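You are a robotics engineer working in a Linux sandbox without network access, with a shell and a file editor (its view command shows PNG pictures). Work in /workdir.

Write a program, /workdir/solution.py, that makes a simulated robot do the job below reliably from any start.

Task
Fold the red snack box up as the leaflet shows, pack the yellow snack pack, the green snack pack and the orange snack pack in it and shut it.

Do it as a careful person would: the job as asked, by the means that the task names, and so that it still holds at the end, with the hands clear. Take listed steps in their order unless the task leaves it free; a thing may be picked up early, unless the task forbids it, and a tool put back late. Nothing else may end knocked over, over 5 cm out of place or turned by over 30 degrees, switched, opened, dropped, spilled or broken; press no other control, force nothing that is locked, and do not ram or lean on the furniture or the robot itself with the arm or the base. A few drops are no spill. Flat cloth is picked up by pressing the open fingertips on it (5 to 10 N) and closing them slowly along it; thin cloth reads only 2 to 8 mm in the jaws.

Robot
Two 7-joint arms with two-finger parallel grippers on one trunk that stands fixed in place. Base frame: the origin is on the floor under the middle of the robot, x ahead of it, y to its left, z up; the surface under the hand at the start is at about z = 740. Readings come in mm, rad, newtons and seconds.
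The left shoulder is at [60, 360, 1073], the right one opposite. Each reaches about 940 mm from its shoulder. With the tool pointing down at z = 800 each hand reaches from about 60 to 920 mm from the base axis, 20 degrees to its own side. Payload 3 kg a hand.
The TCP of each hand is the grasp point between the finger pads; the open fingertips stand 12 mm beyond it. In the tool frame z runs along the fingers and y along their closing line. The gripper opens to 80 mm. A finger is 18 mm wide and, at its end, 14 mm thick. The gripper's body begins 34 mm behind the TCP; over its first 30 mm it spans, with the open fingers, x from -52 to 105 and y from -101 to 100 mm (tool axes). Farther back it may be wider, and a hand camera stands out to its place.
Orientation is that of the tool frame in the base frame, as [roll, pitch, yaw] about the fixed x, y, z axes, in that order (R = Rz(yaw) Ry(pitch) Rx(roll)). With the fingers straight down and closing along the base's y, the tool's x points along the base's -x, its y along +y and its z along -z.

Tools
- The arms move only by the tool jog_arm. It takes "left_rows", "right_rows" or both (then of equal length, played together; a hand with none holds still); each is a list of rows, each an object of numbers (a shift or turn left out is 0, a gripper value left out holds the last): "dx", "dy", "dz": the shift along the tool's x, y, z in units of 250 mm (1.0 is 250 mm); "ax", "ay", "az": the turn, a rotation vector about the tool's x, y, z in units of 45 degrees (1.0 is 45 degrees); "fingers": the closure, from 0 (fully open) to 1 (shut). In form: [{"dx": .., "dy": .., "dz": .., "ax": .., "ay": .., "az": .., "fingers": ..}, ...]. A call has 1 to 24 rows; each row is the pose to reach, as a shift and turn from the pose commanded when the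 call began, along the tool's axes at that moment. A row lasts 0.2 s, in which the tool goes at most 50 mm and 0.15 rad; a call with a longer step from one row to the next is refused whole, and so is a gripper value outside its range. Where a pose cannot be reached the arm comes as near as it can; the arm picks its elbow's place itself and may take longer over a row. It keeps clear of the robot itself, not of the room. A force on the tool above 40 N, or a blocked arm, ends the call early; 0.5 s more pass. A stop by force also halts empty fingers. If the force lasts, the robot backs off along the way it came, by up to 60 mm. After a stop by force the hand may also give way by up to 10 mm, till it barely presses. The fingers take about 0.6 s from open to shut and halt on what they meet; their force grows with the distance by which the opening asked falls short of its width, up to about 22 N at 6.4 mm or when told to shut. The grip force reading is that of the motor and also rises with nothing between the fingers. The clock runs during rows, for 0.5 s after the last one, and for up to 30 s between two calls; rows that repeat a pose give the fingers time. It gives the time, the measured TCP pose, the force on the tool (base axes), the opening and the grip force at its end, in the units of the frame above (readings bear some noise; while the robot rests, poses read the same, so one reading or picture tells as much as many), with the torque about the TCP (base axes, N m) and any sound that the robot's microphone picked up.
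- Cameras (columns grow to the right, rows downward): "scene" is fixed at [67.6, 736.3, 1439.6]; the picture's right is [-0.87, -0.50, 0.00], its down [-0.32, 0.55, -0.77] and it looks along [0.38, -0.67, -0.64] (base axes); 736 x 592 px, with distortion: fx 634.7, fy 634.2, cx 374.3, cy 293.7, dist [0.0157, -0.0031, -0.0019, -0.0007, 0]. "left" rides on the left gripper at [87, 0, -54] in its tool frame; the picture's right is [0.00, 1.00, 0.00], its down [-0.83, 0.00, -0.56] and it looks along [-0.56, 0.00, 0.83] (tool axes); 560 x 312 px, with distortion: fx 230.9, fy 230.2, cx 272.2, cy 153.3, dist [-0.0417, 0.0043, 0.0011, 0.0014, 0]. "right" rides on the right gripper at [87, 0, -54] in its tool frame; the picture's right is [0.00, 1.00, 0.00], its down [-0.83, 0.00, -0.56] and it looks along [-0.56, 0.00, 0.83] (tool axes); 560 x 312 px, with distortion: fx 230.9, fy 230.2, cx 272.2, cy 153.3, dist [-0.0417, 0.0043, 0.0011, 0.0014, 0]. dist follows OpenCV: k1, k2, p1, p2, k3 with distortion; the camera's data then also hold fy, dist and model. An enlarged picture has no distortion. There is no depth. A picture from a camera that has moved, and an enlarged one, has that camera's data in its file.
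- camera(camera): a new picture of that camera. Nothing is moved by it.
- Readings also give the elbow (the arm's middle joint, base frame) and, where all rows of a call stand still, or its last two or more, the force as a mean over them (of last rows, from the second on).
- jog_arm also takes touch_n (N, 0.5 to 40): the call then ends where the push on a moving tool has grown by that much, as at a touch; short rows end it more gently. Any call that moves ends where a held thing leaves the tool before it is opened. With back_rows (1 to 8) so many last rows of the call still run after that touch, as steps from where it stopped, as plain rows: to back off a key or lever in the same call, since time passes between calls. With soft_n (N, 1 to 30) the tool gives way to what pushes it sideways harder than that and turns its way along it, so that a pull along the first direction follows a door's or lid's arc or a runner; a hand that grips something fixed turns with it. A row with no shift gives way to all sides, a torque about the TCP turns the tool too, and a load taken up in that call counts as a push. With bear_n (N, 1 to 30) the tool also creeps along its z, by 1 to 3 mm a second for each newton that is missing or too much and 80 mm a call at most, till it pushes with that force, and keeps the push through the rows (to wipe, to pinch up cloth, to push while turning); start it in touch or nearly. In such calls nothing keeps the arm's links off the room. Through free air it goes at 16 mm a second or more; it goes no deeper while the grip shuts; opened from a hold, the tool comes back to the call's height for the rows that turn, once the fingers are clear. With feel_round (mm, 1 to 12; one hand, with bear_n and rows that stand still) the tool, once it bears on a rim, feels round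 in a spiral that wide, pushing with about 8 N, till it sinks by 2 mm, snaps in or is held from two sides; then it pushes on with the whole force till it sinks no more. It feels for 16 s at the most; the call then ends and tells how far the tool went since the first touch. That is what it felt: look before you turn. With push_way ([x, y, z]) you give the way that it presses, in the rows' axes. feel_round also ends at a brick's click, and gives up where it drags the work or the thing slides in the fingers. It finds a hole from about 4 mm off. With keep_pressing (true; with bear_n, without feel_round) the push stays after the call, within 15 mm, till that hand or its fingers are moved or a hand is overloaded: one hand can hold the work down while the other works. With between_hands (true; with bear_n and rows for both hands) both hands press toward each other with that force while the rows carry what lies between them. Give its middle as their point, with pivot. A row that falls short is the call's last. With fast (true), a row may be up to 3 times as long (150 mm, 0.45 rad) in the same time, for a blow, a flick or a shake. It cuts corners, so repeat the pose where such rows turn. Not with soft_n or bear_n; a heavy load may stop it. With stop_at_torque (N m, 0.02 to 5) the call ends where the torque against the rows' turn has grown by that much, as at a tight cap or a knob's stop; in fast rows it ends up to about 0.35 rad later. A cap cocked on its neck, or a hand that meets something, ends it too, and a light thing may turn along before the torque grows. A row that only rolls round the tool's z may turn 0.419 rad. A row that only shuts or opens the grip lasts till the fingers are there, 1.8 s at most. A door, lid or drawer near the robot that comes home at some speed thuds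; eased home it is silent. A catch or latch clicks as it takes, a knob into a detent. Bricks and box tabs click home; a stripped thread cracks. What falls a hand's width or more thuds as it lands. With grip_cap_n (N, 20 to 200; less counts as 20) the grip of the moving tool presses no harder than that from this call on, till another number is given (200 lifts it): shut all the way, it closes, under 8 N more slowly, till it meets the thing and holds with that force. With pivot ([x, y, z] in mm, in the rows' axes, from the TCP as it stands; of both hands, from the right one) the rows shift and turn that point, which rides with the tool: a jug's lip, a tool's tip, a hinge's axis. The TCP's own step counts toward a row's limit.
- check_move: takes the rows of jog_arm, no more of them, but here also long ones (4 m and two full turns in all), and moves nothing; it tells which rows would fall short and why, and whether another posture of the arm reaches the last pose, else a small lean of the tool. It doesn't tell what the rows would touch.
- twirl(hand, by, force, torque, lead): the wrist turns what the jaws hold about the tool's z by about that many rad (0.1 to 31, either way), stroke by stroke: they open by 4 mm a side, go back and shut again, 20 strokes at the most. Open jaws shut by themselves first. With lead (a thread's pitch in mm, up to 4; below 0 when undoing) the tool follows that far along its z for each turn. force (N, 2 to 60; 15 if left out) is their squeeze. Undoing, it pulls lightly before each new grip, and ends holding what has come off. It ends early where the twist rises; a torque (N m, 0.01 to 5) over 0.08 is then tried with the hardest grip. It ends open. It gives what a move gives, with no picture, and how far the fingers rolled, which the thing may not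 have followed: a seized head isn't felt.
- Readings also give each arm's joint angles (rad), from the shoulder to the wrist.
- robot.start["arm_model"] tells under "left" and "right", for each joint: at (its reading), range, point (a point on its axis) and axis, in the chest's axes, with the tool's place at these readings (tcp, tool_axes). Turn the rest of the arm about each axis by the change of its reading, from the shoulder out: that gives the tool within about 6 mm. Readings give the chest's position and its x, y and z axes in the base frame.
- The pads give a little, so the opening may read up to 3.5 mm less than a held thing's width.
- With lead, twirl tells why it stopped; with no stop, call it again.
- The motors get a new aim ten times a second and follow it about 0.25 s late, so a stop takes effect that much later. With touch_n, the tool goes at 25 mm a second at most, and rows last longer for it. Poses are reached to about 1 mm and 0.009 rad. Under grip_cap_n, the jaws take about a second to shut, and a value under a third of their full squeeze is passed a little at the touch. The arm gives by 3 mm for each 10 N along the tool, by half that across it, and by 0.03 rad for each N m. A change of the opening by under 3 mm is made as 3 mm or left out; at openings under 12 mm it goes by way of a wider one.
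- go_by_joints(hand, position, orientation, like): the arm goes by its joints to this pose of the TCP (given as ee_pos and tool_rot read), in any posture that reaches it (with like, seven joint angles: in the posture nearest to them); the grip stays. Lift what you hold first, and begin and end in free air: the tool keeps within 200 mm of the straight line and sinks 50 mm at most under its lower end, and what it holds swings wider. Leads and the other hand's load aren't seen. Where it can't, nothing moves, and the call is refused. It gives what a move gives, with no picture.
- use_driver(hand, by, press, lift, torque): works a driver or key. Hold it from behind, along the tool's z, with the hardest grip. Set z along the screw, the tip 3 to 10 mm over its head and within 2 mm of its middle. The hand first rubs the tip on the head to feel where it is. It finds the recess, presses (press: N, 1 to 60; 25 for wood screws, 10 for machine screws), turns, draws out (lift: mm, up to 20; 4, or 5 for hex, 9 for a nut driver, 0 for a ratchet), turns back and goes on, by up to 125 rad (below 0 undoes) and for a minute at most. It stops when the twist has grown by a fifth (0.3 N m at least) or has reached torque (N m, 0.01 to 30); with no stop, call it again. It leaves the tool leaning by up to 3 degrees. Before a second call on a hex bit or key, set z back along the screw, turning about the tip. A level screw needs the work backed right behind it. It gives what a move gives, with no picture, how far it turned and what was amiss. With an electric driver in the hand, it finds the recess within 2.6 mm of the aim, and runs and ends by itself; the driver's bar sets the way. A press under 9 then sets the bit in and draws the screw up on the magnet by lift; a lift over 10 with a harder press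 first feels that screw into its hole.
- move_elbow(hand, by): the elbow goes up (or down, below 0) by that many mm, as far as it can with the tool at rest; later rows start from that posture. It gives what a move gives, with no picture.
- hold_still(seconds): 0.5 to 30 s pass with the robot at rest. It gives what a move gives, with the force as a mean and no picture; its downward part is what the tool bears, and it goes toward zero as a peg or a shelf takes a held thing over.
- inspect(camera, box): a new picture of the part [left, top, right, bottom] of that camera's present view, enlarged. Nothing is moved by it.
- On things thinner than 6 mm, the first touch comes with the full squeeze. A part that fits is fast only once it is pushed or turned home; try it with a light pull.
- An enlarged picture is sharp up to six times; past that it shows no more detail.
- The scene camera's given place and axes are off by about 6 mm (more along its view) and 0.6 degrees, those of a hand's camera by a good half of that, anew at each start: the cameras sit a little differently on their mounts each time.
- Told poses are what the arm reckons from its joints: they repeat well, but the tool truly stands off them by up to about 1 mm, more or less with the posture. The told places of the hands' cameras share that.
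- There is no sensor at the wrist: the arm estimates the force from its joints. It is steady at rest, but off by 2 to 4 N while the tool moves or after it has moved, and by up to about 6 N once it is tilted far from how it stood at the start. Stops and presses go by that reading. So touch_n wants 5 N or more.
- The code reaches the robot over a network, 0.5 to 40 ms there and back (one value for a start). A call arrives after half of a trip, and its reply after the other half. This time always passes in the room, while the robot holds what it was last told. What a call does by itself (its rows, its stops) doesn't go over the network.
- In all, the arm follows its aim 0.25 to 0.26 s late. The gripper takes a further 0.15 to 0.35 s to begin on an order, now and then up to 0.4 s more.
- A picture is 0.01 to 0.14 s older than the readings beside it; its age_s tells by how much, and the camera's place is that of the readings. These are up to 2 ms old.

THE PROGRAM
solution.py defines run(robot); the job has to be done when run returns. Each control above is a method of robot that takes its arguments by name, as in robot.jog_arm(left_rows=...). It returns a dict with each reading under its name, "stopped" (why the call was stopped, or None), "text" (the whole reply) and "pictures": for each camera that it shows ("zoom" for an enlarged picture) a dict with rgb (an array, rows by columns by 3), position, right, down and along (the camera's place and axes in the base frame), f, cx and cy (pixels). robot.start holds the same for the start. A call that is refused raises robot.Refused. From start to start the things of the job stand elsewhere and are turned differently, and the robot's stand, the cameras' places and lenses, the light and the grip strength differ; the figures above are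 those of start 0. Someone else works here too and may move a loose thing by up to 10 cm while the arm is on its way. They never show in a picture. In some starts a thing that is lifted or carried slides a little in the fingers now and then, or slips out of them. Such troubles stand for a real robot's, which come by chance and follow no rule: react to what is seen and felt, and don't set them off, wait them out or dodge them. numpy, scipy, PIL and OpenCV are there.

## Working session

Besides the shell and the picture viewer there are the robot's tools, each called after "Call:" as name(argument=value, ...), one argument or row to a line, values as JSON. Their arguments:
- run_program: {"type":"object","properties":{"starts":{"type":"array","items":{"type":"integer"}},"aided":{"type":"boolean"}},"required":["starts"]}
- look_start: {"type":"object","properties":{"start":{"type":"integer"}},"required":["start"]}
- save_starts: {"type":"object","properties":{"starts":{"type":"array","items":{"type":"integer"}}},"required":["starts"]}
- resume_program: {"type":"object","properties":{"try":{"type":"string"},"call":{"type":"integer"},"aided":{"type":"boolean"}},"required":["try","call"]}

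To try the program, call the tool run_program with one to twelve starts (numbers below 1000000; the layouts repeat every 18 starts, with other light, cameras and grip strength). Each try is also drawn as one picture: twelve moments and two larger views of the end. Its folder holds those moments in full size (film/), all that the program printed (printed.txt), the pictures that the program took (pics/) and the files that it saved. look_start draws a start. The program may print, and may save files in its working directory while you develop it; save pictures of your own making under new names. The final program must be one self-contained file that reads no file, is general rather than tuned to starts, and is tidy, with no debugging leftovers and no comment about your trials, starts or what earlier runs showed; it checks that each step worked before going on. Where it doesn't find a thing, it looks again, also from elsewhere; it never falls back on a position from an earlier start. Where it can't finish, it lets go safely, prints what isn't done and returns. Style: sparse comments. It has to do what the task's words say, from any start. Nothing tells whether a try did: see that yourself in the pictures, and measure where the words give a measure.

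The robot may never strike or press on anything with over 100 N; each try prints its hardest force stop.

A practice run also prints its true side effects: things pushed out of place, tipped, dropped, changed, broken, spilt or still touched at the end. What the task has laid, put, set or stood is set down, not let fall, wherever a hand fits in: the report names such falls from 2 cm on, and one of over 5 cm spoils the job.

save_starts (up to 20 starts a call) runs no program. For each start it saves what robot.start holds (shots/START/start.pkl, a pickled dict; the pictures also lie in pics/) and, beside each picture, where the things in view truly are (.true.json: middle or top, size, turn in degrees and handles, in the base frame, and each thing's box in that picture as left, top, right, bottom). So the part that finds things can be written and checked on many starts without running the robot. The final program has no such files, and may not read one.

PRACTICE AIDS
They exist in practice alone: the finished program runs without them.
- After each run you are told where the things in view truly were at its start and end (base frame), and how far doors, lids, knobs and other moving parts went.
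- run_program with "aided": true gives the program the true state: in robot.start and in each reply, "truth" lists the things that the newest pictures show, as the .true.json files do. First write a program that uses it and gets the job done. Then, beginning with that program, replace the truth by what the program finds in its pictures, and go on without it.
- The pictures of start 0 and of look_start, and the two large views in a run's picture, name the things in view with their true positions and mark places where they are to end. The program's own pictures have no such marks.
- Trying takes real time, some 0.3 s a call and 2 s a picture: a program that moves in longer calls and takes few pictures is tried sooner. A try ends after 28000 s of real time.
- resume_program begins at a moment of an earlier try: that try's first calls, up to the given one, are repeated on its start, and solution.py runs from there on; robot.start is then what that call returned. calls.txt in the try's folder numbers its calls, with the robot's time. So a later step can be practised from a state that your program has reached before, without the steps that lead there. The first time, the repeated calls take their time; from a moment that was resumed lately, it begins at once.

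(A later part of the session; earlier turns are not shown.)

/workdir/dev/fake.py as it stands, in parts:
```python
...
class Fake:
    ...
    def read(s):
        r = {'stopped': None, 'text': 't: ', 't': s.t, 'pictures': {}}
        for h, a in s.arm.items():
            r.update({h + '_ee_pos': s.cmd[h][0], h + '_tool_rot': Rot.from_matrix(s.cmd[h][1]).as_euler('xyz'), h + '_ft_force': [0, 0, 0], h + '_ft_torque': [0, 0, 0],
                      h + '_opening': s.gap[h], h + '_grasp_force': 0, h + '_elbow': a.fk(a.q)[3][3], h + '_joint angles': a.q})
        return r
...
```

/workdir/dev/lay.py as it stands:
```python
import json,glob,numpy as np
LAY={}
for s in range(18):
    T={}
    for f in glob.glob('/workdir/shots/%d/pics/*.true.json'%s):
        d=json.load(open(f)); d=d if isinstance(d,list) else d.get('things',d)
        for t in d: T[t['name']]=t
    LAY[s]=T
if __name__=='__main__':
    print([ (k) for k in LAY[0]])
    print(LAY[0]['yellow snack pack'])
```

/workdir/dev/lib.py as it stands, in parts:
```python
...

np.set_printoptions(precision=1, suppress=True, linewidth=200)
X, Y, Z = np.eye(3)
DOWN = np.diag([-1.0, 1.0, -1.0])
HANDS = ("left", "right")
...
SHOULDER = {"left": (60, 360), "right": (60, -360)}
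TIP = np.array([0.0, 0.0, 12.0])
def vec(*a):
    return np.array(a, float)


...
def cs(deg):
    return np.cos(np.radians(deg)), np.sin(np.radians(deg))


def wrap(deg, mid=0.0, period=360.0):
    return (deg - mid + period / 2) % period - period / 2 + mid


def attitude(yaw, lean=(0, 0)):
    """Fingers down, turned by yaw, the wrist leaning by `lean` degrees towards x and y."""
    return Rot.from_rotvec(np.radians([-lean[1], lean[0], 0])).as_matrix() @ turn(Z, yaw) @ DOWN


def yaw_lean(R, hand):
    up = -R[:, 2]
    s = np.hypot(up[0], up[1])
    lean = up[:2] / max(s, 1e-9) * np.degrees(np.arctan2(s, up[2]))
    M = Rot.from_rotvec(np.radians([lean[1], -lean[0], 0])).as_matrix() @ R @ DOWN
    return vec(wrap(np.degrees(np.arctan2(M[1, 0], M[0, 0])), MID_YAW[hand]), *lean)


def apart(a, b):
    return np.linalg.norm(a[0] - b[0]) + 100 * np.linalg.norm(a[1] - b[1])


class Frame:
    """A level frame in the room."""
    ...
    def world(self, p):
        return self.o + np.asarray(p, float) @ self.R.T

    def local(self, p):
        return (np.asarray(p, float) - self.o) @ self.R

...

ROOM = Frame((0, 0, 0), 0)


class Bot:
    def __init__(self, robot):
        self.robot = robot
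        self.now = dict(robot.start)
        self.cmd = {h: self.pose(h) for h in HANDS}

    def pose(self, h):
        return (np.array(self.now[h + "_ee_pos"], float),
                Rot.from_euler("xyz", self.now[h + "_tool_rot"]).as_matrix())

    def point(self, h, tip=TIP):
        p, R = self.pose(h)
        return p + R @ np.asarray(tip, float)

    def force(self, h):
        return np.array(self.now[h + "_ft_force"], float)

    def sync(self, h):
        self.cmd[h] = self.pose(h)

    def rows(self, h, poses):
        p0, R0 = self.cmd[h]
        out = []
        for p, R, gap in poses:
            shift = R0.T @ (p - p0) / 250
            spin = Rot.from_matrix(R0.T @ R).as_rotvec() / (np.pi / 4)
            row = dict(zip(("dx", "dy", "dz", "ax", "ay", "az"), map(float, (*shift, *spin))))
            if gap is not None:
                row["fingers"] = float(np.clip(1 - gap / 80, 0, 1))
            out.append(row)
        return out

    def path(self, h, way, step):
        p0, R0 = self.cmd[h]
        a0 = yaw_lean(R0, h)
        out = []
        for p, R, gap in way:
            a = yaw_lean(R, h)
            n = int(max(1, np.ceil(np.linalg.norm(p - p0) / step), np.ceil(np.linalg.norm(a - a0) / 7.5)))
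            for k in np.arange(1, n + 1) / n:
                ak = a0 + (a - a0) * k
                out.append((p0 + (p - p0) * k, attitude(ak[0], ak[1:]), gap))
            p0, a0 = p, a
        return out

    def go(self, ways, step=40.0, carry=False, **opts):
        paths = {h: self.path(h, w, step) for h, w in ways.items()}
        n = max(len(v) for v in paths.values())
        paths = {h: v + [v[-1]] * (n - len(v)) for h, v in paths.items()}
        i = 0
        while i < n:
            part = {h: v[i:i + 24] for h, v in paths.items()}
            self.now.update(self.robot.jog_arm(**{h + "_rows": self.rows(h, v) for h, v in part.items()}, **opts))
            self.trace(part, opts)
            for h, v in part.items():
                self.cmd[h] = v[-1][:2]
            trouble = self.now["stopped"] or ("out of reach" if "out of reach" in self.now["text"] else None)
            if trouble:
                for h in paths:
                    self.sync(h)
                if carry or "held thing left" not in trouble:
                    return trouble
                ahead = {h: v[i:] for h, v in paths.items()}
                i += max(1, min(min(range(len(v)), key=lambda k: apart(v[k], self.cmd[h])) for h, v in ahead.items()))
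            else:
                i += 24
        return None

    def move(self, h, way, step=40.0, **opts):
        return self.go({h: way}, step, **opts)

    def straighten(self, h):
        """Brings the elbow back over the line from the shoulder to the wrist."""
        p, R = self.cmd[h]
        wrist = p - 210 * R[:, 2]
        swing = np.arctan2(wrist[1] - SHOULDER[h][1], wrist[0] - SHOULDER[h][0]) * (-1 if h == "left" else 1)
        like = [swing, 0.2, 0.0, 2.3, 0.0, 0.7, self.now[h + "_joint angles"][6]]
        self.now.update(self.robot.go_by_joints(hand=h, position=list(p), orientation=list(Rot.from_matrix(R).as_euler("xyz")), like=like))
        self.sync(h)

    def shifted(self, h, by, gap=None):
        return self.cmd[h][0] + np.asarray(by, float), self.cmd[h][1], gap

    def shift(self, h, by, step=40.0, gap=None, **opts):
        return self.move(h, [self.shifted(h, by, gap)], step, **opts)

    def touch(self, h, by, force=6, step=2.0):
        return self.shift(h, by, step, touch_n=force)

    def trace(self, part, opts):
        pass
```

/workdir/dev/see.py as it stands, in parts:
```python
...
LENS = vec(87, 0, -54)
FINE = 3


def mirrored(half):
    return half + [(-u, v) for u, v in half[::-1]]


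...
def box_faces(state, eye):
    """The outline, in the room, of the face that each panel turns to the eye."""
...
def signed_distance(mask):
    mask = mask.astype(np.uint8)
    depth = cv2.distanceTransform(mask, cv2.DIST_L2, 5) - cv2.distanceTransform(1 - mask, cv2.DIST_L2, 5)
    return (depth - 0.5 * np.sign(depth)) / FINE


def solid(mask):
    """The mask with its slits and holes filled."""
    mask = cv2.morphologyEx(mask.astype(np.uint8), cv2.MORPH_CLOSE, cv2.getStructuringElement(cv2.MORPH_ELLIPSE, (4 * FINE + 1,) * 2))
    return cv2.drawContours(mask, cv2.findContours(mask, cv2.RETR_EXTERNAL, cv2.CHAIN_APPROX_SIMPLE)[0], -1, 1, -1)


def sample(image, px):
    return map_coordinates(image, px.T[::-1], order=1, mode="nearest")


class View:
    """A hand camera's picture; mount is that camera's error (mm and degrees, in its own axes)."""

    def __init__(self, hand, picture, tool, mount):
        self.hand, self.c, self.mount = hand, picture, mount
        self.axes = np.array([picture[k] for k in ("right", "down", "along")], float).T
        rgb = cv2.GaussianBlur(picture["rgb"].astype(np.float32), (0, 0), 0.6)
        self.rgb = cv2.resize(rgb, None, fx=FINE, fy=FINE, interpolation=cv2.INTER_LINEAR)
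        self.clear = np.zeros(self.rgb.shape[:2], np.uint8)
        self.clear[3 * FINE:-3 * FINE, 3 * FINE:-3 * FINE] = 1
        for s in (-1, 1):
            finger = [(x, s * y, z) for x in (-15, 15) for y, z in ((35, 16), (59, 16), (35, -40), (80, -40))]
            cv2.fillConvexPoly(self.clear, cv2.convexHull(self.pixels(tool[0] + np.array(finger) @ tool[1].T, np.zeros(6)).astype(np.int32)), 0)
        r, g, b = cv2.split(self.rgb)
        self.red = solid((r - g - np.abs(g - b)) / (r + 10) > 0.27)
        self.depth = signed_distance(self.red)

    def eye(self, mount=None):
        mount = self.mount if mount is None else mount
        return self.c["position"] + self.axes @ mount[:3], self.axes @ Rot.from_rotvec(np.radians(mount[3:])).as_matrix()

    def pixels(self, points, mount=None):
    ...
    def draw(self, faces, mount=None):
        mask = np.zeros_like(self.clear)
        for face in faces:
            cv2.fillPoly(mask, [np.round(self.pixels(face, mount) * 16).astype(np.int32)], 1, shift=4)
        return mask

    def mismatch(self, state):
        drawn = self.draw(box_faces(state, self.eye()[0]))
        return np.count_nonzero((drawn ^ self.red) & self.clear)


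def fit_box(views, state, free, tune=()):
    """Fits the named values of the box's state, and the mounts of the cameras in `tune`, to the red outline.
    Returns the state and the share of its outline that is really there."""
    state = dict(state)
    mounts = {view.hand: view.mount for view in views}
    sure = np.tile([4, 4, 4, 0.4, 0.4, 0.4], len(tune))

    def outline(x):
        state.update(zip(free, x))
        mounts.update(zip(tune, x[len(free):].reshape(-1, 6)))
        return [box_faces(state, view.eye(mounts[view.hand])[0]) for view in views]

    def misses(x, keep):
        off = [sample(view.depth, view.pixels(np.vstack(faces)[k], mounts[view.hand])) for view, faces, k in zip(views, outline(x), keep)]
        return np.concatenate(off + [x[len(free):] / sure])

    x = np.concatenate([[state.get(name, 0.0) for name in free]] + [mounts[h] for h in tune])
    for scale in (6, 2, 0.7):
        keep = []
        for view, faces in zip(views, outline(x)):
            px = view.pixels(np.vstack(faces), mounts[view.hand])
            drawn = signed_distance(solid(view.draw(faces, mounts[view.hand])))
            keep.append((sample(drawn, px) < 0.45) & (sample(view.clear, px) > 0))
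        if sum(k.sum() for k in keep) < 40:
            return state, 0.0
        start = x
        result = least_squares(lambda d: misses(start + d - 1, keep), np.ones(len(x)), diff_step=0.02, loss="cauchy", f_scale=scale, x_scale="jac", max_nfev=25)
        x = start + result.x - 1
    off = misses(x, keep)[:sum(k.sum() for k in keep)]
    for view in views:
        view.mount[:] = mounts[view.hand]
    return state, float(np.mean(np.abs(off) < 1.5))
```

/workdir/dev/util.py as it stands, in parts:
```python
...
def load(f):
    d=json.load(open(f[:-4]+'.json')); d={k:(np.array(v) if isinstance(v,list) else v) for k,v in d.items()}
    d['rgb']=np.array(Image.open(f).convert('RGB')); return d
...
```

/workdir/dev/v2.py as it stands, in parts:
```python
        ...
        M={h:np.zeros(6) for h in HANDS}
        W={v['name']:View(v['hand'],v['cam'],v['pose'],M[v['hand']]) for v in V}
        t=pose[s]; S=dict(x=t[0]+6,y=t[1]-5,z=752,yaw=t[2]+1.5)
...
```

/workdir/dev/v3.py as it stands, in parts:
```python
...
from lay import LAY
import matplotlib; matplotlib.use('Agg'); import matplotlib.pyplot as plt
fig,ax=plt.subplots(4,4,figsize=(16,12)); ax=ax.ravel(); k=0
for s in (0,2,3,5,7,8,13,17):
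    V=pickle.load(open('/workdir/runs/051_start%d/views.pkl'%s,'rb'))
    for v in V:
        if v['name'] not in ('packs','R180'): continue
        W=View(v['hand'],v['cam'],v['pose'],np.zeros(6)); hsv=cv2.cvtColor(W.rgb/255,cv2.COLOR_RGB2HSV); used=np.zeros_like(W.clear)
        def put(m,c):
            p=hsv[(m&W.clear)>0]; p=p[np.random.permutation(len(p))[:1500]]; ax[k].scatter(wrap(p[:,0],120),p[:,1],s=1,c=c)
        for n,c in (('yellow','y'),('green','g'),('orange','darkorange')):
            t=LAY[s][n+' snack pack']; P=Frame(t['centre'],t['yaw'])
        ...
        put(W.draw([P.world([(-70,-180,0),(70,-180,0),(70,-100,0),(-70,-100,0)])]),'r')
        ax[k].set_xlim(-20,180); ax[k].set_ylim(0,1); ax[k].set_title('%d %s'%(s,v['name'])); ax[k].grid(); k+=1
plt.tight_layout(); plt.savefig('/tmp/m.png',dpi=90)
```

View /tmp/m.png

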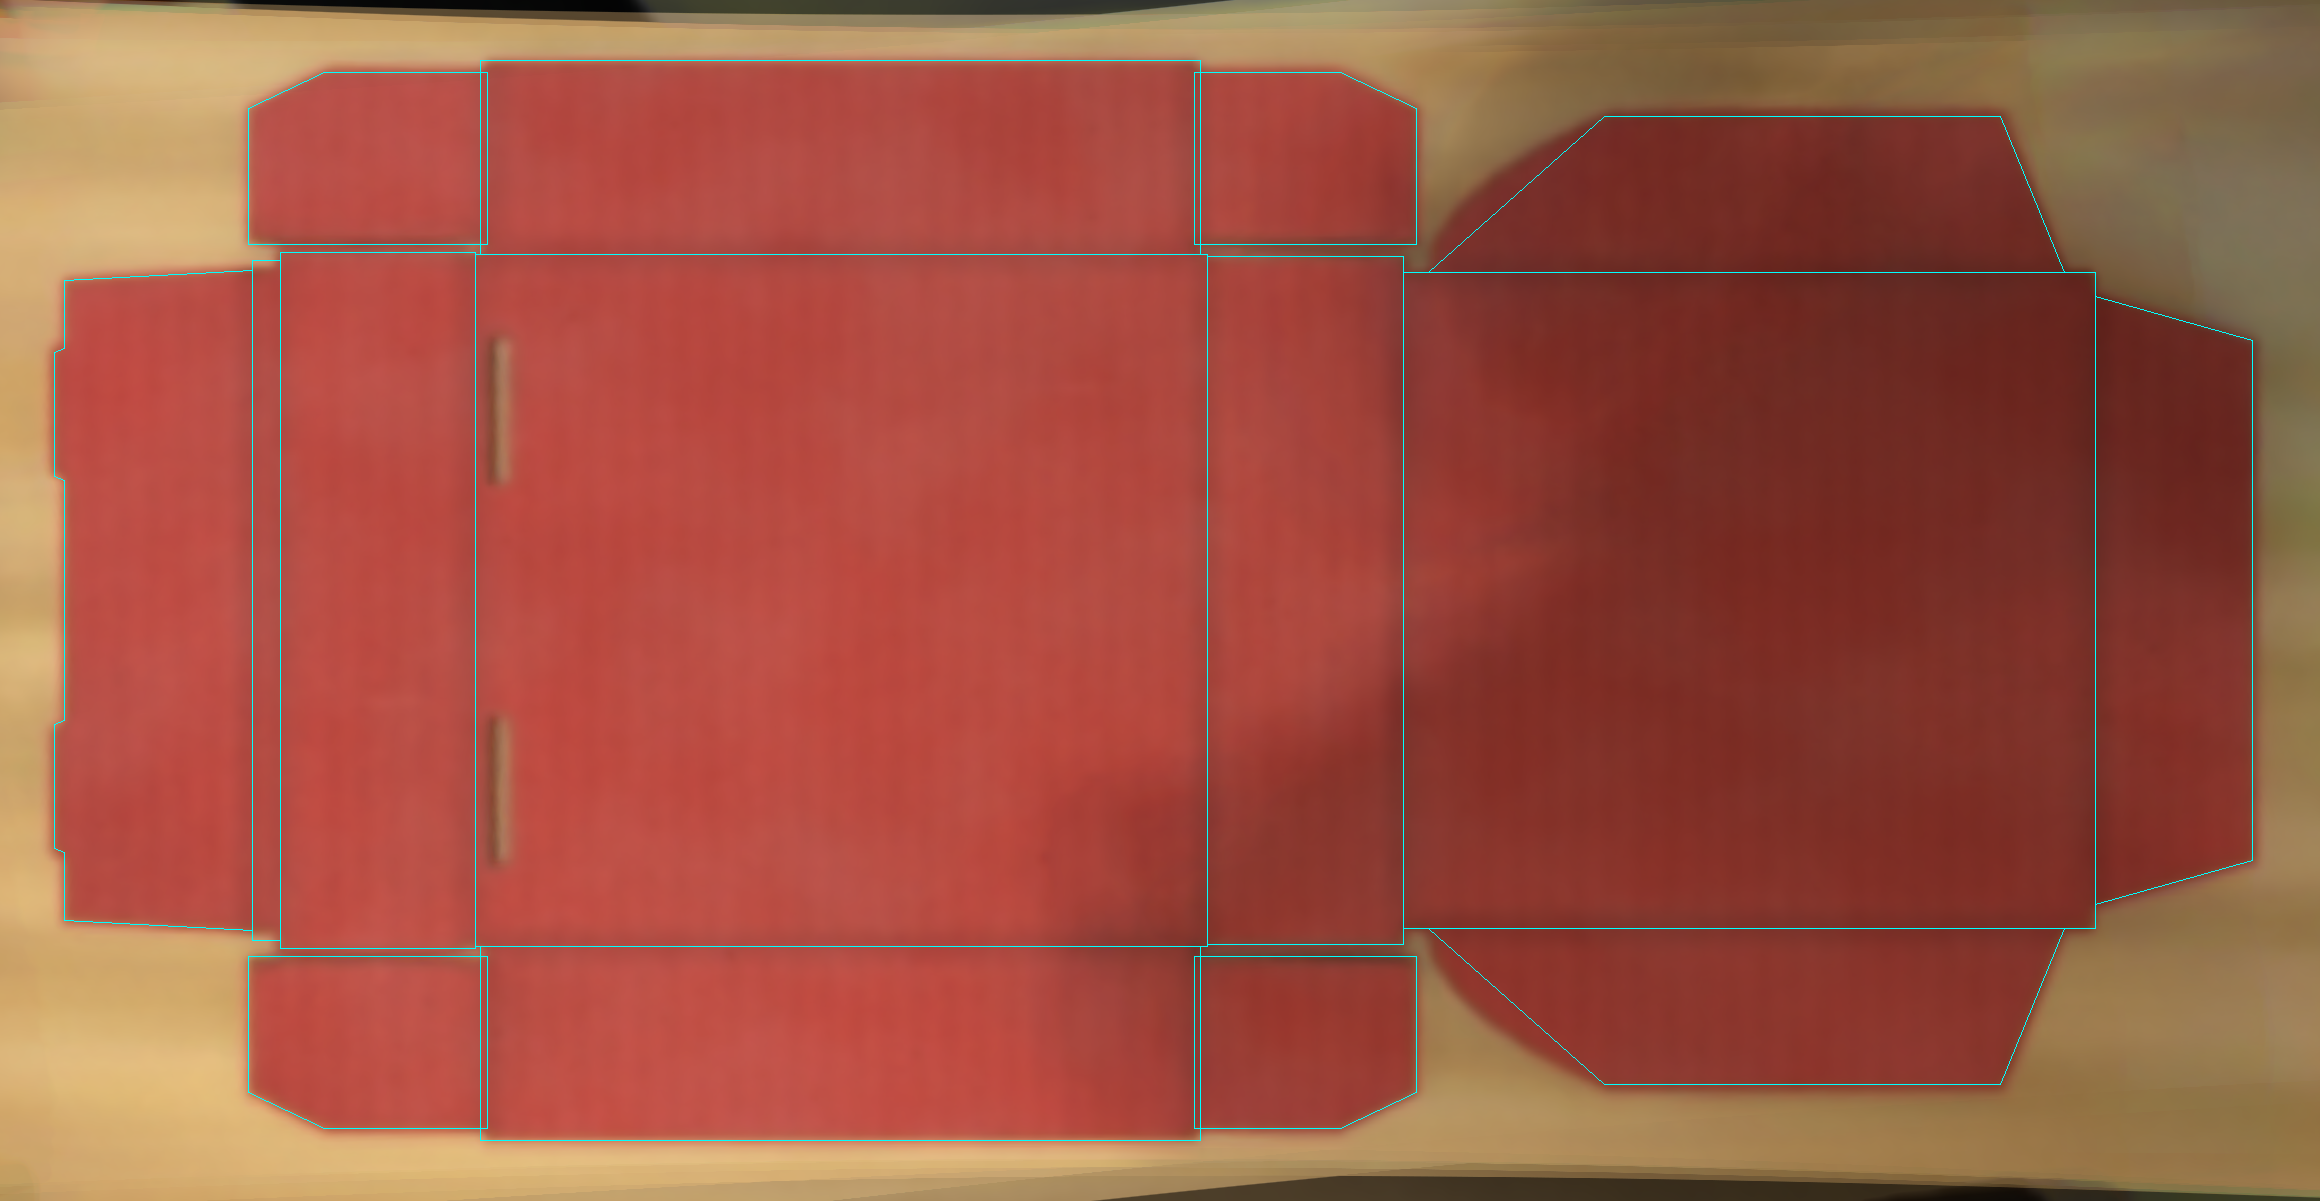

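```bash
cd /workdir/dev && python3 - <<'EOF'
s=open('v3.py').read()
s=s.replace("import matplotlib; matplotlib.use('Agg'); import matplotlib.pyplot as plt\n","").replace("fig,ax=plt.subplots(4,4,figsize=(16,12)); ax=ax.ravel(); k=0\n","")
s=s.replace("p=hsv[(m&W.clear)>0]; p=p[np.random.permutation(len(p))[:1500]]; ax[k].scatter(wrap(p[:,0],120),p[:,1],s=1,c=c)","p=hsv[(m&W.clear)>0]; out.append(c[0]+(' h%d/%d/%d s%d/%d/%d'%(*np.percentile(wrap(p[:,0],120),(10,50,90)),*np.percentile(p[:,1]*100,(10,50,90))) if len(p)>50 else ' -'))")
s=s.replace("used=np.zeros_like(W.clear)","used=np.zeros_like(W.clear); out=[]")
s=s[:s.index("        ax[k].set_xlim")]+"        print(s,v['name'][:4],' | '.join(out))\n"
s=s.replace("'darkorange'","'o'").replace("('packs','R180')","('packs','R180','R90')")
open('v3.py','w').write(s)
EOF
python3 v3.py
```

```text
0 R90 y - | g - | o - | k h33/34/46 s33/51/54 | r h4/5/5 s64/67/69
0 R180 y h43/54/60 s40/45/60 | g h54/113/118 s24/38/50 | o h22/27/49 s41/51/60 | k h33/34/49 s30/49/55 | r h5/5/6 s64/67/69
0 pack y h46/53/59 s43/49/65 | g h53/108/114 s17/31/40 | o h8/31/217 s0/0/52 | k h33/35/44 s34/46/51 | r h5/5/6 s65/67/69
2 R90 y - | g - | o - | k h32/33/34 s40/45/50 | r h2/3/4 s62/65/68
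2 R180 y h46/47/47 s74/79/84 | g h37/114/124 s24/48/64 | o h19/21/35 s67/78/86 | k h32/33/33 s38/45/50 | r h2/3/4 s61/65/67
2 pack y h37/46/47 s63/74/83 | g h37/112/124 s25/48/63 | o h18/21/35 s67/83/88 | k h32/33/34 s39/44/49 | r h3/3/4 s63/65/67
3 R90 y - | g - | o - | k h30/31/32 s49/53/58 | r h5/6/6 s69/71/73
3 R180 y h41/47/48 s61/67/78 | g h38/94/110 s35/54/60 | o h18/19/21 s71/78/84 | k h31/31/33 s47/54/59 | r h5/6/6 s68/70/72
3 pack y h40/48/57 s32/57/69 | g h35/95/108 s31/45/56 | o h19/20/33 s68/84/88 | k h31/31/33 s48/54/58 | r h5/6/6 s68/70/72
5 R90 y - | g h40/42/116 s26/56/62 | o - | k h40/41/43 s32/36/40 | r h3/4/6 s58/63/67
5 R180 y h50/50/51 s81/86/90 | g h41/118/127 s26/46/57 | o h19/20/22 s66/73/80 | k h38/41/43 s35/39/47 | r h3/5/6 s61/65/68
5 pack y h41/50/51 s66/83/87 | g h39/102/118 s13/27/47 | o h18/21/40 s52/68/76 | k h39/41/43 s33/37/43 | r h3/5/6 s62/65/68
7 R90 y - | g - | o - | k h37/38/40 s37/42/47 | r h3/4/5 s60/64/66
7 R180 y h40/49/50 s62/73/81 | g - | o h19/23/40 s58/72/90 | k h36/37/39 s37/43/48 | r h3/4/5 s60/64/66
7 pack y h39/46/50 s22/49/66 | g h41/118/125 s31/51/63 | o h21/22/38 s48/71/82 | k h36/37/39 s39/44/48 | r h4/5/5 s62/64/66
8 R90 y - | g - | o h21/23/38 s57/82/87 | k h40/40/41 s29/33/36 | r h1/2/3 s56/60/63
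8 R180 y h43/52/53 s57/78/84 | g h43/125/137 s25/42/56 | o h20/22/39 s51/76/89 | k h37/40/41 s30/34/42 | r h1/3/3 s57/61/63
8 pack y h39/52/53 s46/76/81 | g h42/131/140 s21/34/50 | o h22/24/38 s63/79/87 | k h37/38/40 s34/38/42 | r h2/3/3 s57/60/62
13 R90 y - | g h36/73/103 s56/62/71 | o h20/22/22 s85/89/93 | k h33/34/35 s45/48/50 | r h5/6/7 s65/69/71
13 R180 y h40/48/52 s68/86/89 | g h35/99/114 s31/47/72 | o h21/22/34 s71/85/90 | k h33/34/36 s44/49/54 | r h5/6/7 s65/68/70
13 pack y h40/47/52 s60/82/87 | g h37/102/116 s27/42/67 | o h21/22/34 s71/87/90 | k h33/34/35 s44/49/54 | r h5/6/7 s67/69/71
17 R90 y - | g - | o - | k h35/39/46 s30/39/53 | r h4/4/5 s59/64/68
17 R180 y h48/55/59 s45/49/62 | g h51/117/124 s26/46/56 | o h17/22/46 s31/47/86 | k h34/40/49 s25/36/50 | r h4/5/6 s63/66/68
17 pack y h43/52/56 s54/67/75 | g h44/117/124 s25/49/55 | o h20/23/36 s67/73/84 | k h34/36/38 s36/43/48 | r h5/5/6 s65/67/69
```

```bash
cd /workdir/dev && mkdir -p old && cp lib.py fold.py pack.py lid.py dbg.py old/ && mv e*.py fold_t.py lid_old.py k[2-7].py old/ 2>/dev/null
python3 - <<'EOF'
s=open('lib.py').read()
head=s[:s.index('class Bot:')]
head='''"""Folds the snack box, packs it and shuts it.

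Places on the box are (u, v, z) in mm from the middle of its base: u away from the robot,
v towards the lid, z up from the board. Angles are in degrees.
"""
'''+head.replace('np.set_printoptions(precision=1, suppress=True, linewidth=200)\n','')
head=head.replace('ROOM = Frame((0, 0, 0), 0)\n','''ROOM = Frame((0, 0, 0), 0)
PARK = {"left": ROOM.pose((470, 420, 1000), -90, gap=80), "right": ROOM.pose((430, -330, 1000), 90, gap=80)}


class Trouble(Exception):
    """A step that did not go as it should."""
''')
body='''class Bot:
    """Moves the hands through poses (place, turn, gap between the fingers)."""

    def __init__(self, robot):
        self.robot = robot
        self.now = dict(robot.start)
        self.cmd = {h: self.pose(h) for h in HANDS}
        self.mounts = {h: np.zeros(6) for h in HANDS}

    def call(self, tool, **args):
        try:
            self.now.update(getattr(self.robot, tool)(**args))
        except self.robot.Refused as why:
            raise Trouble(f"{tool} was refused: {why}") from None

    def pose(self, h):
        return np.array(self.now[h + "_ee_pos"], float), Rot.from_euler("xyz", self.now[h + "_tool_rot"]).as_matrix()

    def point(self, h, tip=TIP):
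        p, R = self.pose(h)
        return p + R @ np.asarray(tip, float)

    def opening(self, h):
        return self.now[h + "_opening"]

    def sync(self, h):
        self.cmd[h] = self.pose(h)

    def rows(self, h, poses):
        p0, R0 = self.cmd[h]
        out = []
        for p, R, gap in poses:
            shift = R0.T @ (p - p0) / 250
            spin = Rot.from_matrix(R0.T @ R).as_rotvec() / (np.pi / 4)
            row = dict(zip(("dx", "dy", "dz", "ax", "ay", "az"), map(float, (*shift, *spin))))
            if gap is not None:
                row["fingers"] = float(np.clip(1 - gap / 80, 0, 1))
            out.append(row)
        return out

    def path(self, h, way, step):
        p0, R0 = self.cmd[h]
        a0 = yaw_lean(R0, h)
        out = []
        for p, R, gap in way:
            a = yaw_lean(R, h)
            n = int(max(1, np.ceil(np.linalg.norm(p - p0) / step), np.ceil(np.linalg.norm(a - a0) / 7.5)))
            for k in np.arange(1, n + 1) / n:
                ak = a0 + (a - a0) * k
                out.append((p0 + (p - p0) * k, attitude(ak[0], ak[1:]), gap))
            p0, a0 = p, a
        return out

    def go(self, ways, step=40.0, carry=False, **opts):
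        """Plays each hand's way; tells whether a touch ended it."""
        paths = {h: self.path(h, w, step) for h, w in ways.items()}
        n = max(len(v) for v in paths.values())
        paths = {h: v + [v[-1]] * (n - len(v)) for h, v in paths.items()}
        i = 0
        while i < n:
            part = {h: v[i:i + 24] for h, v in paths.items()}
            self.call("jog_arm", **{h + "_rows": self.rows(h, v) for h, v in part.items()}, **opts)
            self.trace(part, opts)
            stop = self.now["stopped"] or ("out of reach" if "out of reach" in self.now["text"] else None)
            if not stop:
                self.cmd.update({h: v[-1][:2] for h, v in part.items()})
                i += 24
                continue
            for h in paths:
                self.sync(h)
            lost = "held thing left" in stop
            if lost and not carry:
                i += max(1, min(int(np.argmin([apart(pose, self.cmd[h]) for pose in v])) for h, v in part.items()))
            elif "touch_n" in opts and self.now["stopped"] and not lost:
                return True
            else:
                raise Trouble(stop)
        return False

    def move(self, h, way, step=40.0, **opts):
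        return self.go({h: way}, step, **opts)

    def shifted(self, h, by=0, gap=None):
        return self.cmd[h][0] + np.asarray(by, float), self.cmd[h][1], gap

    def shift(self, h, by, step=40.0, gap=None, **opts):
        return self.move(h, [self.shifted(h, by, gap)], step, **opts)

    def grip(self, h, gap):
        self.move(h, [self.shifted(h, gap=gap)] * 3)
        return self.opening(h)

    def touch(self, h, depth, force=6, step=2.0):
        return self.shift(h, -depth * Z, step, touch_n=force)

    def bear(self, h, force, rows=5, **opts):
        self.move(h, [self.shifted(h)] * rows, bear_n=force, push_way=list(self.cmd[h][1].T @ -Z), **opts)

    def release(self, h, height=70):
        """Lifts a hand off what it bears on; bearing has moved its commanded pose."""
        self.move(h, [self.shifted(h, 12 * Z), self.shifted(h, height * Z)])
        self.sync(h)

    def wait(self, seconds):
        self.call("hold_still", seconds=seconds)

    def straighten(self, h):
        """Brings the elbow back over the line from the shoulder to the wrist."""
        p, R = self.cmd[h]
        wrist = p - 210 * R[:, 2]
        swing = np.arctan2(wrist[1] - SHOULDER[h][1], wrist[0] - SHOULDER[h][0]) * (-1 if h == "left" else 1)
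        like = [swing, 0.2, 0.0, 2.3, 0.0, 0.7, self.now[h + "_joint angles"][6]]
        self.call("go_by_joints", hand=h, position=list(p), orientation=list(Rot.from_matrix(R).as_euler("xyz")), like=like)
        self.sync(h)

    def park(self, h):
        if apart(self.cmd[h], PARK[h]) > 10:
            self.move(h, [self.shifted(h, max(0, 940 - self.cmd[h][0][2]) * Z), PARK[h]])
            self.straighten(h)

    def look(self, h, pose=None):
        if pose is not None:
            self.move(h, [self.shifted(h, max(0, min(pose[0][2], 900) - self.cmd[h][0][2]) * Z), pose, pose])
        self.call("camera", camera=h)
        return View(h, self.now["pictures"][h], self.pose(h), self.opening(h), self.mounts[h])
'''
open('lib.py','w').write(head+body)

s=open('see.py').read()
s=s.replace("def __init__(self, hand, picture, tool, mount):","def __init__(self, hand, picture, tool, gap, mount):")
s=s.replace("finger = [(x, s * y, z) for x in (-15, 15) for y, z in ((35, 16), (59, 16), (35, -40), (80, -40))]","finger = [(x, s * (gap / 2 + y), z) for x in (-15, 15) for y, z in ((-5, 16), (19, 16), (-5, -40), (40, -40))]")
s=s.replace('''    def mismatch(self, state):
        drawn = self.draw(box_faces(state, self.eye()[0]))
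        return np.count_nonzero((drawn ^ self.red) & self.clear)
''','''    def mismatch(self, state):
        drawn = self.draw(box_faces(state, self.eye()[0]))
        return np.count_nonzero((drawn ^ self.red) & self.clear)

    def chart(self, image, centre, reach, cell):
        """The image laid on the level square around centre; NaN where that is hidden."""
        s = np.arange(-(reach // cell), reach // cell + 1) * cell
        px = self.pixels(centre + np.stack(np.meshgrid(s, s, [0], indexing="ij"), -1).reshape(-1, 3))
        return np.where(sample(self.clear, px) > 0, sample(image.astype(np.float32), px), np.nan).reshape(len(s), len(s))

    def colours(self):
        """Masks of the board and of each pack, told apart by how their colours differ from the board's."""
        hue, rich, _ = cv2.split(cv2.cvtColor(self.rgb / 255, cv2.COLOR_RGB2HSV))
        wood = (hue > 27) & (hue < 45) & (rich > 0.28) & (rich < 0.62)
        hue0, rich0 = (np.median(hue[wood]), np.median(rich[wood])) if wood.mean() > 0.02 else (36, 0.45)
        return {"board": (hue < 65) & (rich > 0.62 * rich0) | (self.red > 0),
                "yellow": (hue > hue0 + 7) & (hue < 66) & (rich > 0.9 * rich0),
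                "green": (hue > 66) & (hue < 165) & (rich > 0.3),
                "orange": (hue > 13) & (hue < hue0 - 5) & (rich > 1.1 * rich0)}


def aim(target, far, yaw, lean):
    """The pose from which a hand's camera sees the target, clear of the fingers."""
    R = attitude(yaw, lean)
    return target - R @ (LENS + far * vec(-0.44, 0, 0.9)), R, 80


def find_rectangle(chart, centre, cell, size, yaws):
    """The frame of the rectangle that stands out best from its surroundings, and by how much."""
    k = int((np.hypot(*size) / 2 + 15) / cell)
    x, y = np.mgrid[-k:k + 1, -k:k + 1] * cell
    best = -1, None
    for yaw in yaws:
        c, s = cs(yaw)
        out = np.maximum(np.abs(c * x + s * y) - size[0] / 2, np.abs(c * y - s * x) - size[1] / 2)
        inside = np.clip(0.5 - out / cell, 0, 1)
        ring = np.clip(0.5 - (out - 10) / cell, 0, 1) - inside
        score = cv2.filter2D(chart, -1, inside / inside.sum() - ring / ring.sum(), borderType=cv2.BORDER_CONSTANT)
        if score.max() > best[0]:
            at = (np.unravel_index(score.argmax(), score.shape) - vec(*score.shape) // 2) * cell
            best = score.max(), Frame(centre + vec(*at, 0), yaw)
    return best


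def find_board(views, centre):
    charts = np.ma.masked_invalid([view.chart(view.colours()["board"], centre, 640, 4) for view in views])
    return find_rectangle(charts.mean(0).filled(0.5) - 0.5, centre, 4, BOARD[:2], np.arange(-12, 12.1, 0.5))


def find_pack(view, name, centre, reach):
    """The pack's frame, on the surface that centre lies on, and how clearly it is seen."""
    middle = centre + PACK[2] / 2 * Z
    mask = cv2.morphologyEx(view.colours()[name].astype(np.uint8), cv2.MORPH_OPEN, np.ones((FINE + 1, FINE + 1)))
    chart = np.nan_to_num(view.chart(solid(mask), middle, reach, 1.5))
    _, rough = find_rectangle(chart, centre, 1.5, PACK[:2], range(0, 180, 8))
    return find_rectangle(chart, centre, 1.5, PACK[:2], rough.yaw + np.arange(-7, 8))
''')
s=s.replace("FINE = 3\n","FINE = 3\nTABLE = 740\nBOARD = (340, 760, 12)\nPACK = (120, 42, 20)\nPACKS = (\"yellow\", \"green\", \"orange\")\n")
open('see.py','w').write(s)
EOF
cat > v4.py <<'EOF'
import pickle,time
for f in ('lib.py','see.py'): exec(open(f).read())
from lay import LAY
for s in (0,2,3,5,7,8,13,17):
    V=pickle.load(open('/workdir/runs/051_start%d/views.pkl'%s,'rb'))
    M={h:np.zeros(6) for h in HANDS}
    W={v['name']:View(v['hand'],v['cam'],v['pose'],80,M[v['hand']]) for v in V}
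    t=LAY[s]['red snack box']; S=dict(x=t['centre'][0],y=t['centre'][1],z=752,yaw=t['yaw'])
    S,q=fit_box(list(W.values()),S,('x','y','yaw'),HANDS)
    c=vec(S['x'],S['y'],752); t0=time.time()
    q,B=find_board([W['over'],W['L0']],c); tb=LAY[s].get('order box board',{})
    out='%d board %.2f %s %.1f true %s %.1fs'%(s,q,B.o[:2].round(),B.yaw,tb.get('centre','?'),time.time()-t0)
    for k in ('over','packs','R180'):
        out+='\n    '+k; t0=time.time()
        for n in PACKS:
            q,P=find_pack(W[k],n,c+vec(0,-300,0),280); t=LAY[s][n+' snack pack']
            out+=' | %s %.2f %.0f %.0f %.0f'%(n[0],q,*(P.o[:2]-t['centre'][:2]),wrap(P.yaw-t['yaw'],0,180))
    print(out,'%.1fs'%(time.time()-t0))
EOF
python3 v4.py
```

```text
0 board 0.67 [447.  72.] 0.0 true [445.0, 70.0, 746.0] 0.5s
    over | y 0.73 5 -9 1 | g 0.78 1 6 0 | o 0.59 -2 -10 0
    packs | y 0.78 5 1 0 | g 0.30 13 8 15 | o 0.28 -30 32 -54
    R180 | y 0.18 -181 -111 67 | g 0.83 -2 -6 -1 | o 0.48 -5 -28 13 1.0s
2 board 0.81 [486. 207.] 0.0 true ? 0.5s
    over | y 0.82 5 -5 0 | g 0.77 1 -3 0 | o 0.69 2 6 1
    packs | y 0.75 3 -0 1 | g 0.87 1 -0 0 | o 0.67 -1 -0 0
    R180 | y 0.20 -102 -65 -72 | g 0.82 -1 -3 0 | o 0.59 0 4 -2 0.9s
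3 board 0.70 [439. 209.] 0.5 true [432.0, 208.0, 746.0] 0.5s
    over | y 0.84 3 -5 0 | g 0.84 1 -5 0 | o 0.11 20 30 24
    packs | y 0.63 6 1 -3 | g 0.90 -0 2 0 | o 0.59 2 -1 -3
    R180 | y 0.63 -2 -2 -3 | g 0.89 -2 -4 0 | o 0.54 8 8 1 0.9s
5 board 0.75 [636. 162.] -0.5 true [636.0, 160.0, 746.0] 0.5s
    over | y 0.29 -57 -0 -69 | g 0.06 -75 20 -87 | o 0.75 4 -6 -1
    packs | y 0.88 3 -0 0 | g 0.30 -40 -13 85 | o 0.57 3 6 -4
    R180 | y 0.61 -18 -11 1 | g 0.70 -7 -2 0 | o 0.43 -26 40 60 0.9s
7 board 0.75 [444. 171.] 0.0 true [445.0, 170.0, 746.0] 0.5s
    over | y 0.83 3 -7 0 | g 0.79 -2 8 -1 | o 0.60 1 7 2
    packs | y 0.58 1 -1 0 | g 0.84 -3 1 -1 | o 0.70 -2 1 0
    R180 | y 0.87 -0 -4 -1 | g 0.00 -461 -265 83 | o 0.61 -5 -8 3 0.8s
8 board 0.86 [487. 168.] 0.0 true [486.0, 166.0, 746.0] 0.6s
    over | y 0.76 4 -11 0 | g 0.74 -0 -8 0 | o 0.56 -1 -8 -1
    packs | y 0.62 1 -2 1 | g 0.70 1 6 1 | o 0.56 -1 -2 0
    R180 | y 0.82 -0 -6 -1 | g 0.81 -3 -6 0 | o 0.56 -9 -2 -3 0.9s
13 board 0.84 [494. 169.] 0.0 true [494.0, 167.0, 746.0] 0.5s
    over | y 0.71 3 -8 1 | g 0.80 -0 -3 -2 | o 0.83 1 6 2
    packs | y 0.75 3 3 -2 | g 0.80 -3 5 1 | o 0.57 4 -8 0
    R180 | y 0.58 -9 -6 8 | g 0.84 -3 -1 -1 | o 0.55 7 -0 0 0.9s
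17 board 0.85 [540. 167.] 0.0 true [539.0, 168.0, 746.0] 0.5s
    over | y 0.72 6 -6 1 | g 0.72 3 -4 1 | o 0.57 2 -7 -1
    packs | y 0.77 3 -3 0 | g 0.78 3 11 -1 | o 0.62 -2 2 -3
    R180 | y 0.81 2 -8 0 | g 0.81 -1 -8 0 | o 0.49 7 13 -11 0.9s
```

```bash
cd /workdir/dev && cat > v5.py <<'EOF'
import pickle,time
for f in ('lib.py','see.py'): exec(open(f).read())
from lay import LAY
rows=[]
for s in (0,5,8,13,17):
    V=pickle.load(open('/workdir/runs/051_start%d/views.pkl'%s,'rb')); v=[v for v in V if v['name']=='packs'][0]
    W=View(v['hand'],v['cam'],v['pose'],80,np.zeros(6)); C=W.colours(); row=[]
    for n in PACKS:
        t=LAY[s][n+' snack pack']; P=Frame(t['centre'],t['yaw'])
        U,Vv=np.meshgrid(np.arange(-75,75,.6),np.arange(-36,36,.6))
        px=W.pixels(P.world(np.c_[U.ravel(),Vv.ravel(),0*U.ravel()])).astype(np.float32).reshape(*U.shape,2)
        m=np.dstack([C['orange'],C['green'],C['yellow']]).astype(np.float32)*255
        row+=[cv2.remap(x,px[...,0],px[...,1],cv2.INTER_LINEAR) for x in (W.rgb,m)]
    rows.append(np.hstack(row))
cv2.imwrite('/tmp/m.png',np.vstack(rows)[...,::-1].astype(np.uint8)); print('ok')
EOF
python3 v5.py
```

```text
ok
```

View /tmp/m.png

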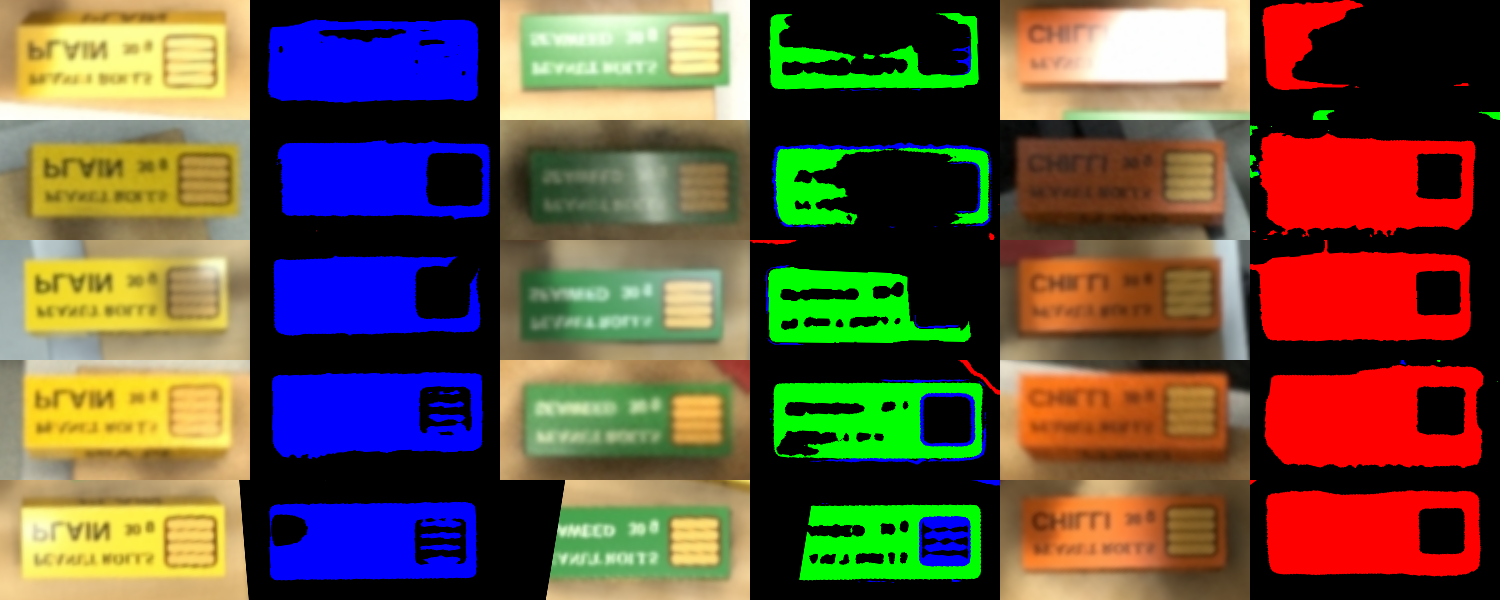

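```bash
cd /workdir/dev && python3 - <<'EOF'
s=open('see.py').read()
s=s[:s.index('def find_pack(')]+'''def bounds(points):
    """The middle, the length and width, and the yaw of the smallest rectangle around level points."""
    a, b, c, _ = cv2.boxPoints(cv2.minAreaRect(points[:, :2].astype(np.float32)))
    short, long = sorted((b - a, c - b), key=np.linalg.norm)
    return (a + c) / 2, np.linalg.norm([long, short], axis=1), np.degrees(np.arctan2(long[1], long[0]))


def find_pack(view, name, centre, reach):
    """The pack's frame, on the level of centre, or None; and whether its whole outline is seen."""
    cell, middle = 1.5, centre + PACK[2] / 2 * Z
    mask = cv2.morphologyEx(view.colours()[name].astype(np.uint8), cv2.MORPH_OPEN, np.ones((FINE + 1, FINE + 1)))
    chart = np.nan_to_num(view.chart(solid(mask), middle, reach, cell))
    contrast, rough = find_rectangle(chart, centre, cell, PACK[:2], range(0, 180, 6))
    if contrast < 0.25:
        return None, False
    spots = (np.argwhere(chart > 0.5) - len(chart) // 2) * cell + centre[:2]
    spots = np.c_[spots, np.zeros(len(spots))]
    at, size, yaw = bounds(spots[(np.abs(rough.local(spots)[:, :2]) < (76, 34)).all(1)])
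    corners = Frame((*at, middle[2]), yaw).world((np.indices((2, 2, 2)).reshape(3, -1).T - 0.5) * PACK)
    eye = view.eye()[0]
    cast, due, _ = bounds(eye + (corners - eye) * (middle[2] - eye[2]) / (corners[:, 2:] - eye[2]))
    if contrast < 0.45 or (np.abs(size - due) > (9, 7)).any():
        return rough, False
    return Frame((*(2 * at - cast), centre[2]), yaw), True
'''
s=s.replace('"green": (hue > 66) & (hue < 165) & (rich > 0.3)','"green": (hue > 66) & (hue < 165) & (rich > 0.24)')
open('see.py','w').write(s)
s=open('v4.py').read()
s=s.replace("q,P=find_pack(W[k],n,c+vec(0,-300,0),280)","P,q=find_pack(W[k],n,c+vec(0,-300,0),280)").replace("out+=' | %s %.2f %.0f %.0f %.0f'%(n[0],q,","out+=' | -' if P is None else ' | %s %s %.0f %.0f %.0f'%(n[0],'OK' if q else '?',").replace("'\\n    '+k","'  '+k").replace("out='%d board %.2f %s %.1f true %s %.1fs'%(s,q,B.o[:2].round(),B.yaw,tb.get('centre','?'),time.time()-t0)","out=str(s)")
open('v4.py','w').write(s)
EOF
python3 v4.py
```

```text
Traceback (most recent call last):
  File "/workdir/dev/v4.py", line 9, in <module>
    S,q=fit_box(list(W.values()),S,('x','y','yaw'),HANDS)
        ^^^^^^^
NameError: name 'fit_box' is not defined
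```

```bash
cd /workdir/dev && cat >> see.py <<'EOF'


def fit_box(views, state, free, tune=()):
    """Fits the named values of the box's state, and the mounts of the cameras in `tune`, to the red outline.
    Returns the state and the share of its outline that is really there."""
    state = dict(state)
    mounts = {view.hand: view.mount for view in views}
    x = np.concatenate([[state.get(name, 0.0) for name in free]] + [mounts[h] for h in tune])
    expected = np.concatenate([x[:len(free)], np.zeros(6 * len(tune))])
    leeway = np.concatenate([np.full(len(free), 20), np.tile([4, 4, 4, 0.4, 0.4, 0.4], len(tune))])

    def outline(x):
        state.update(zip(free, x))
        mounts.update(zip(tune, x[len(free):].reshape(-1, 6)))
        return [box_faces(state, view.eye(mounts[view.hand])[0]) for view in views]

    def misses(x, keep):
        off = [sample(view.depth, view.pixels(np.vstack(faces)[k], mounts[view.hand])) for view, faces, k in zip(views, outline(x), keep)]
        return np.concatenate(off + [(x - expected) / leeway])

    for scale in (6, 2, 0.7):
        keep = []
        for view, faces in zip(views, outline(x)):
            px = view.pixels(np.vstack(faces), mounts[view.hand])
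            drawn = signed_distance(solid(view.draw(faces, mounts[view.hand])))
            keep.append((sample(drawn, px) < 0.45) & (sample(view.clear, px) > 0))
        if sum(k.sum() for k in keep) < 40:
            return state, 0.0
        x = x - 1 + least_squares(lambda d: misses(x + d - 1, keep), np.ones(len(x)), diff_step=0.02, loss="cauchy", f_scale=scale, max_nfev=30).x
    share = float(np.mean(np.abs(misses(x, keep)[:-len(x)]) < 1.5))
    for view in views:
        view.mount[:] = mounts[view.hand]
    return state, share


def search_box(view, state, panels):
    """Rough values for a box that isn't as expected."""
    steps = {"x": 6, "y": 6, "yaw": 3, **dict.fromkeys(panels, 16)}
    for shrink in (1, 1, 2, 4):
        for name, step in steps.items():
            tries = [{**state, name: state.get(name, 0) + k * step / shrink} for k in sorted(range(-7, 8), key=abs)]
            costs = np.array([view.mismatch(t) for t in tries])
            state = tries[np.argmax(costs <= 1.03 * costs.min())]
    return state
EOF
python3 v4.py; sed -i "s/v\['pose'\],M/v['pose'],80,M/" v2.py; python3 v2.py
```

```text
0  over | y OK 4 -8 -0 | g OK 0 -3 0 | o ? -0 8 -1  packs | y OK 3 -0 0 | g OK -0 1 -0 | o ? -6 50 -55  R180 | - | g OK -2 -4 0 | o ? -5 -30 11 0.8s
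2  over | y OK 2 -3 0 | g OK 1 -1 -0 | o OK -0 0 1  packs | y OK 1 1 -0 | g OK 0 0 0 | o OK -1 1 0  R180 | - | g OK -1 -2 0 | o OK -3 -1 1 0.9s
3  over | y OK 3 -4 0 | g OK 0 -1 0 | -  packs | y OK 2 3 -0 | g OK -1 1 0 | o OK -1 -0 -0  R180 | y OK -1 -1 -0 | g OK -2 -2 0 | o ? 2 5 16 0.8s
5  over | y ? -60 -5 -62 | - | o OK 1 2 1  packs | y OK 1 -1 1 | g ? 141 -191 -17 | o OK -1 4 2  R180 | y ? -32 -14 -2 | g OK -4 -2 -0 | o ? -18 39 62 0.8s
7  over | y OK 3 -5 0 | g ? -2 10 0 | o OK 2 0 0  packs | y OK 2 -2 -1 | g ? -3 1 0 | o OK -1 1 -0  R180 | y OK -1 -2 0 | - | o ? -5 -8 4 0.8s
8  over | y ? 3 -9 -3 | g OK 0 -2 -0 | o OK 0 -1 -1  packs | y OK 0 1 -0 | g ? 220 -135 -88 | o ? 2 -1 1  R180 | y OK -1 -4 1 | g OK -3 -1 1 | o ? -9 -2 -5 0.8s
13  over | y OK -0 -7 1 | g OK -2 -0 -1 | o OK 1 2 1  packs | y OK 2 2 -3 | g OK -1 1 -0 | o ? 4 -9 2  R180 | y ? -5 -8 -4 | g OK -2 -1 -1 | o OK 3 1 2 0.7s
17  over | y ? 5 -6 3 | g OK 3 -2 -0 | o OK 2 -0 1  packs | y OK 2 0 -0 | g ? 3 10 -2 | o ? -4 1 0  R180 | y OK 0 -5 -0 | g OK -1 -2 0 | o ? 7 13 -12 0.8s
('L0', 'L90', 'L180', 'R90', 'R180')
[[ 0.08 -0.31 -0.58  0.19 -0.46  0.47  0.28  0.05]
 [ 0.12 -0.15 -0.04  0.85  0.22  0.96  1.33  0.74]
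 [-0.06 -0.07  0.35 -0.16  0.06 -0.38 -0.07  0.1 ]
 [ 0.99  0.99  0.99  0.99  0.99  0.99  0.99  0.99]]
('over', 'L0', 'L90', 'L180', 'R90', 'R180', 'packs')
[[ 0.04 -0.38 -0.83  0.23 -0.5   0.53 -0.04  0.03]
 [-0.14 -0.16 -0.02  0.85  0.2   0.78  1.18  0.7 ]
 [-0.02 -0.11  0.16 -0.13  0.05 -0.28 -0.22  0.09]
 [ 0.99  0.99  0.99  0.99  0.99  0.98  0.99  0.99]]
('over', 'L0', 'L90', 'L180')
[[-0.29 -0.44 -1.19  0.33 -0.51  0.26 -1.    0.1 ]
 [ 0.24 -0.07  0.19  1.01  0.31  0.87  1.14  0.79]
 [-0.26 -0.16 -0.08 -0.04  0.05 -0.54 -1.02  0.16]
 [ 0.99  0.99  0.99  0.99  0.99  0.99  0.99  0.99]]
```

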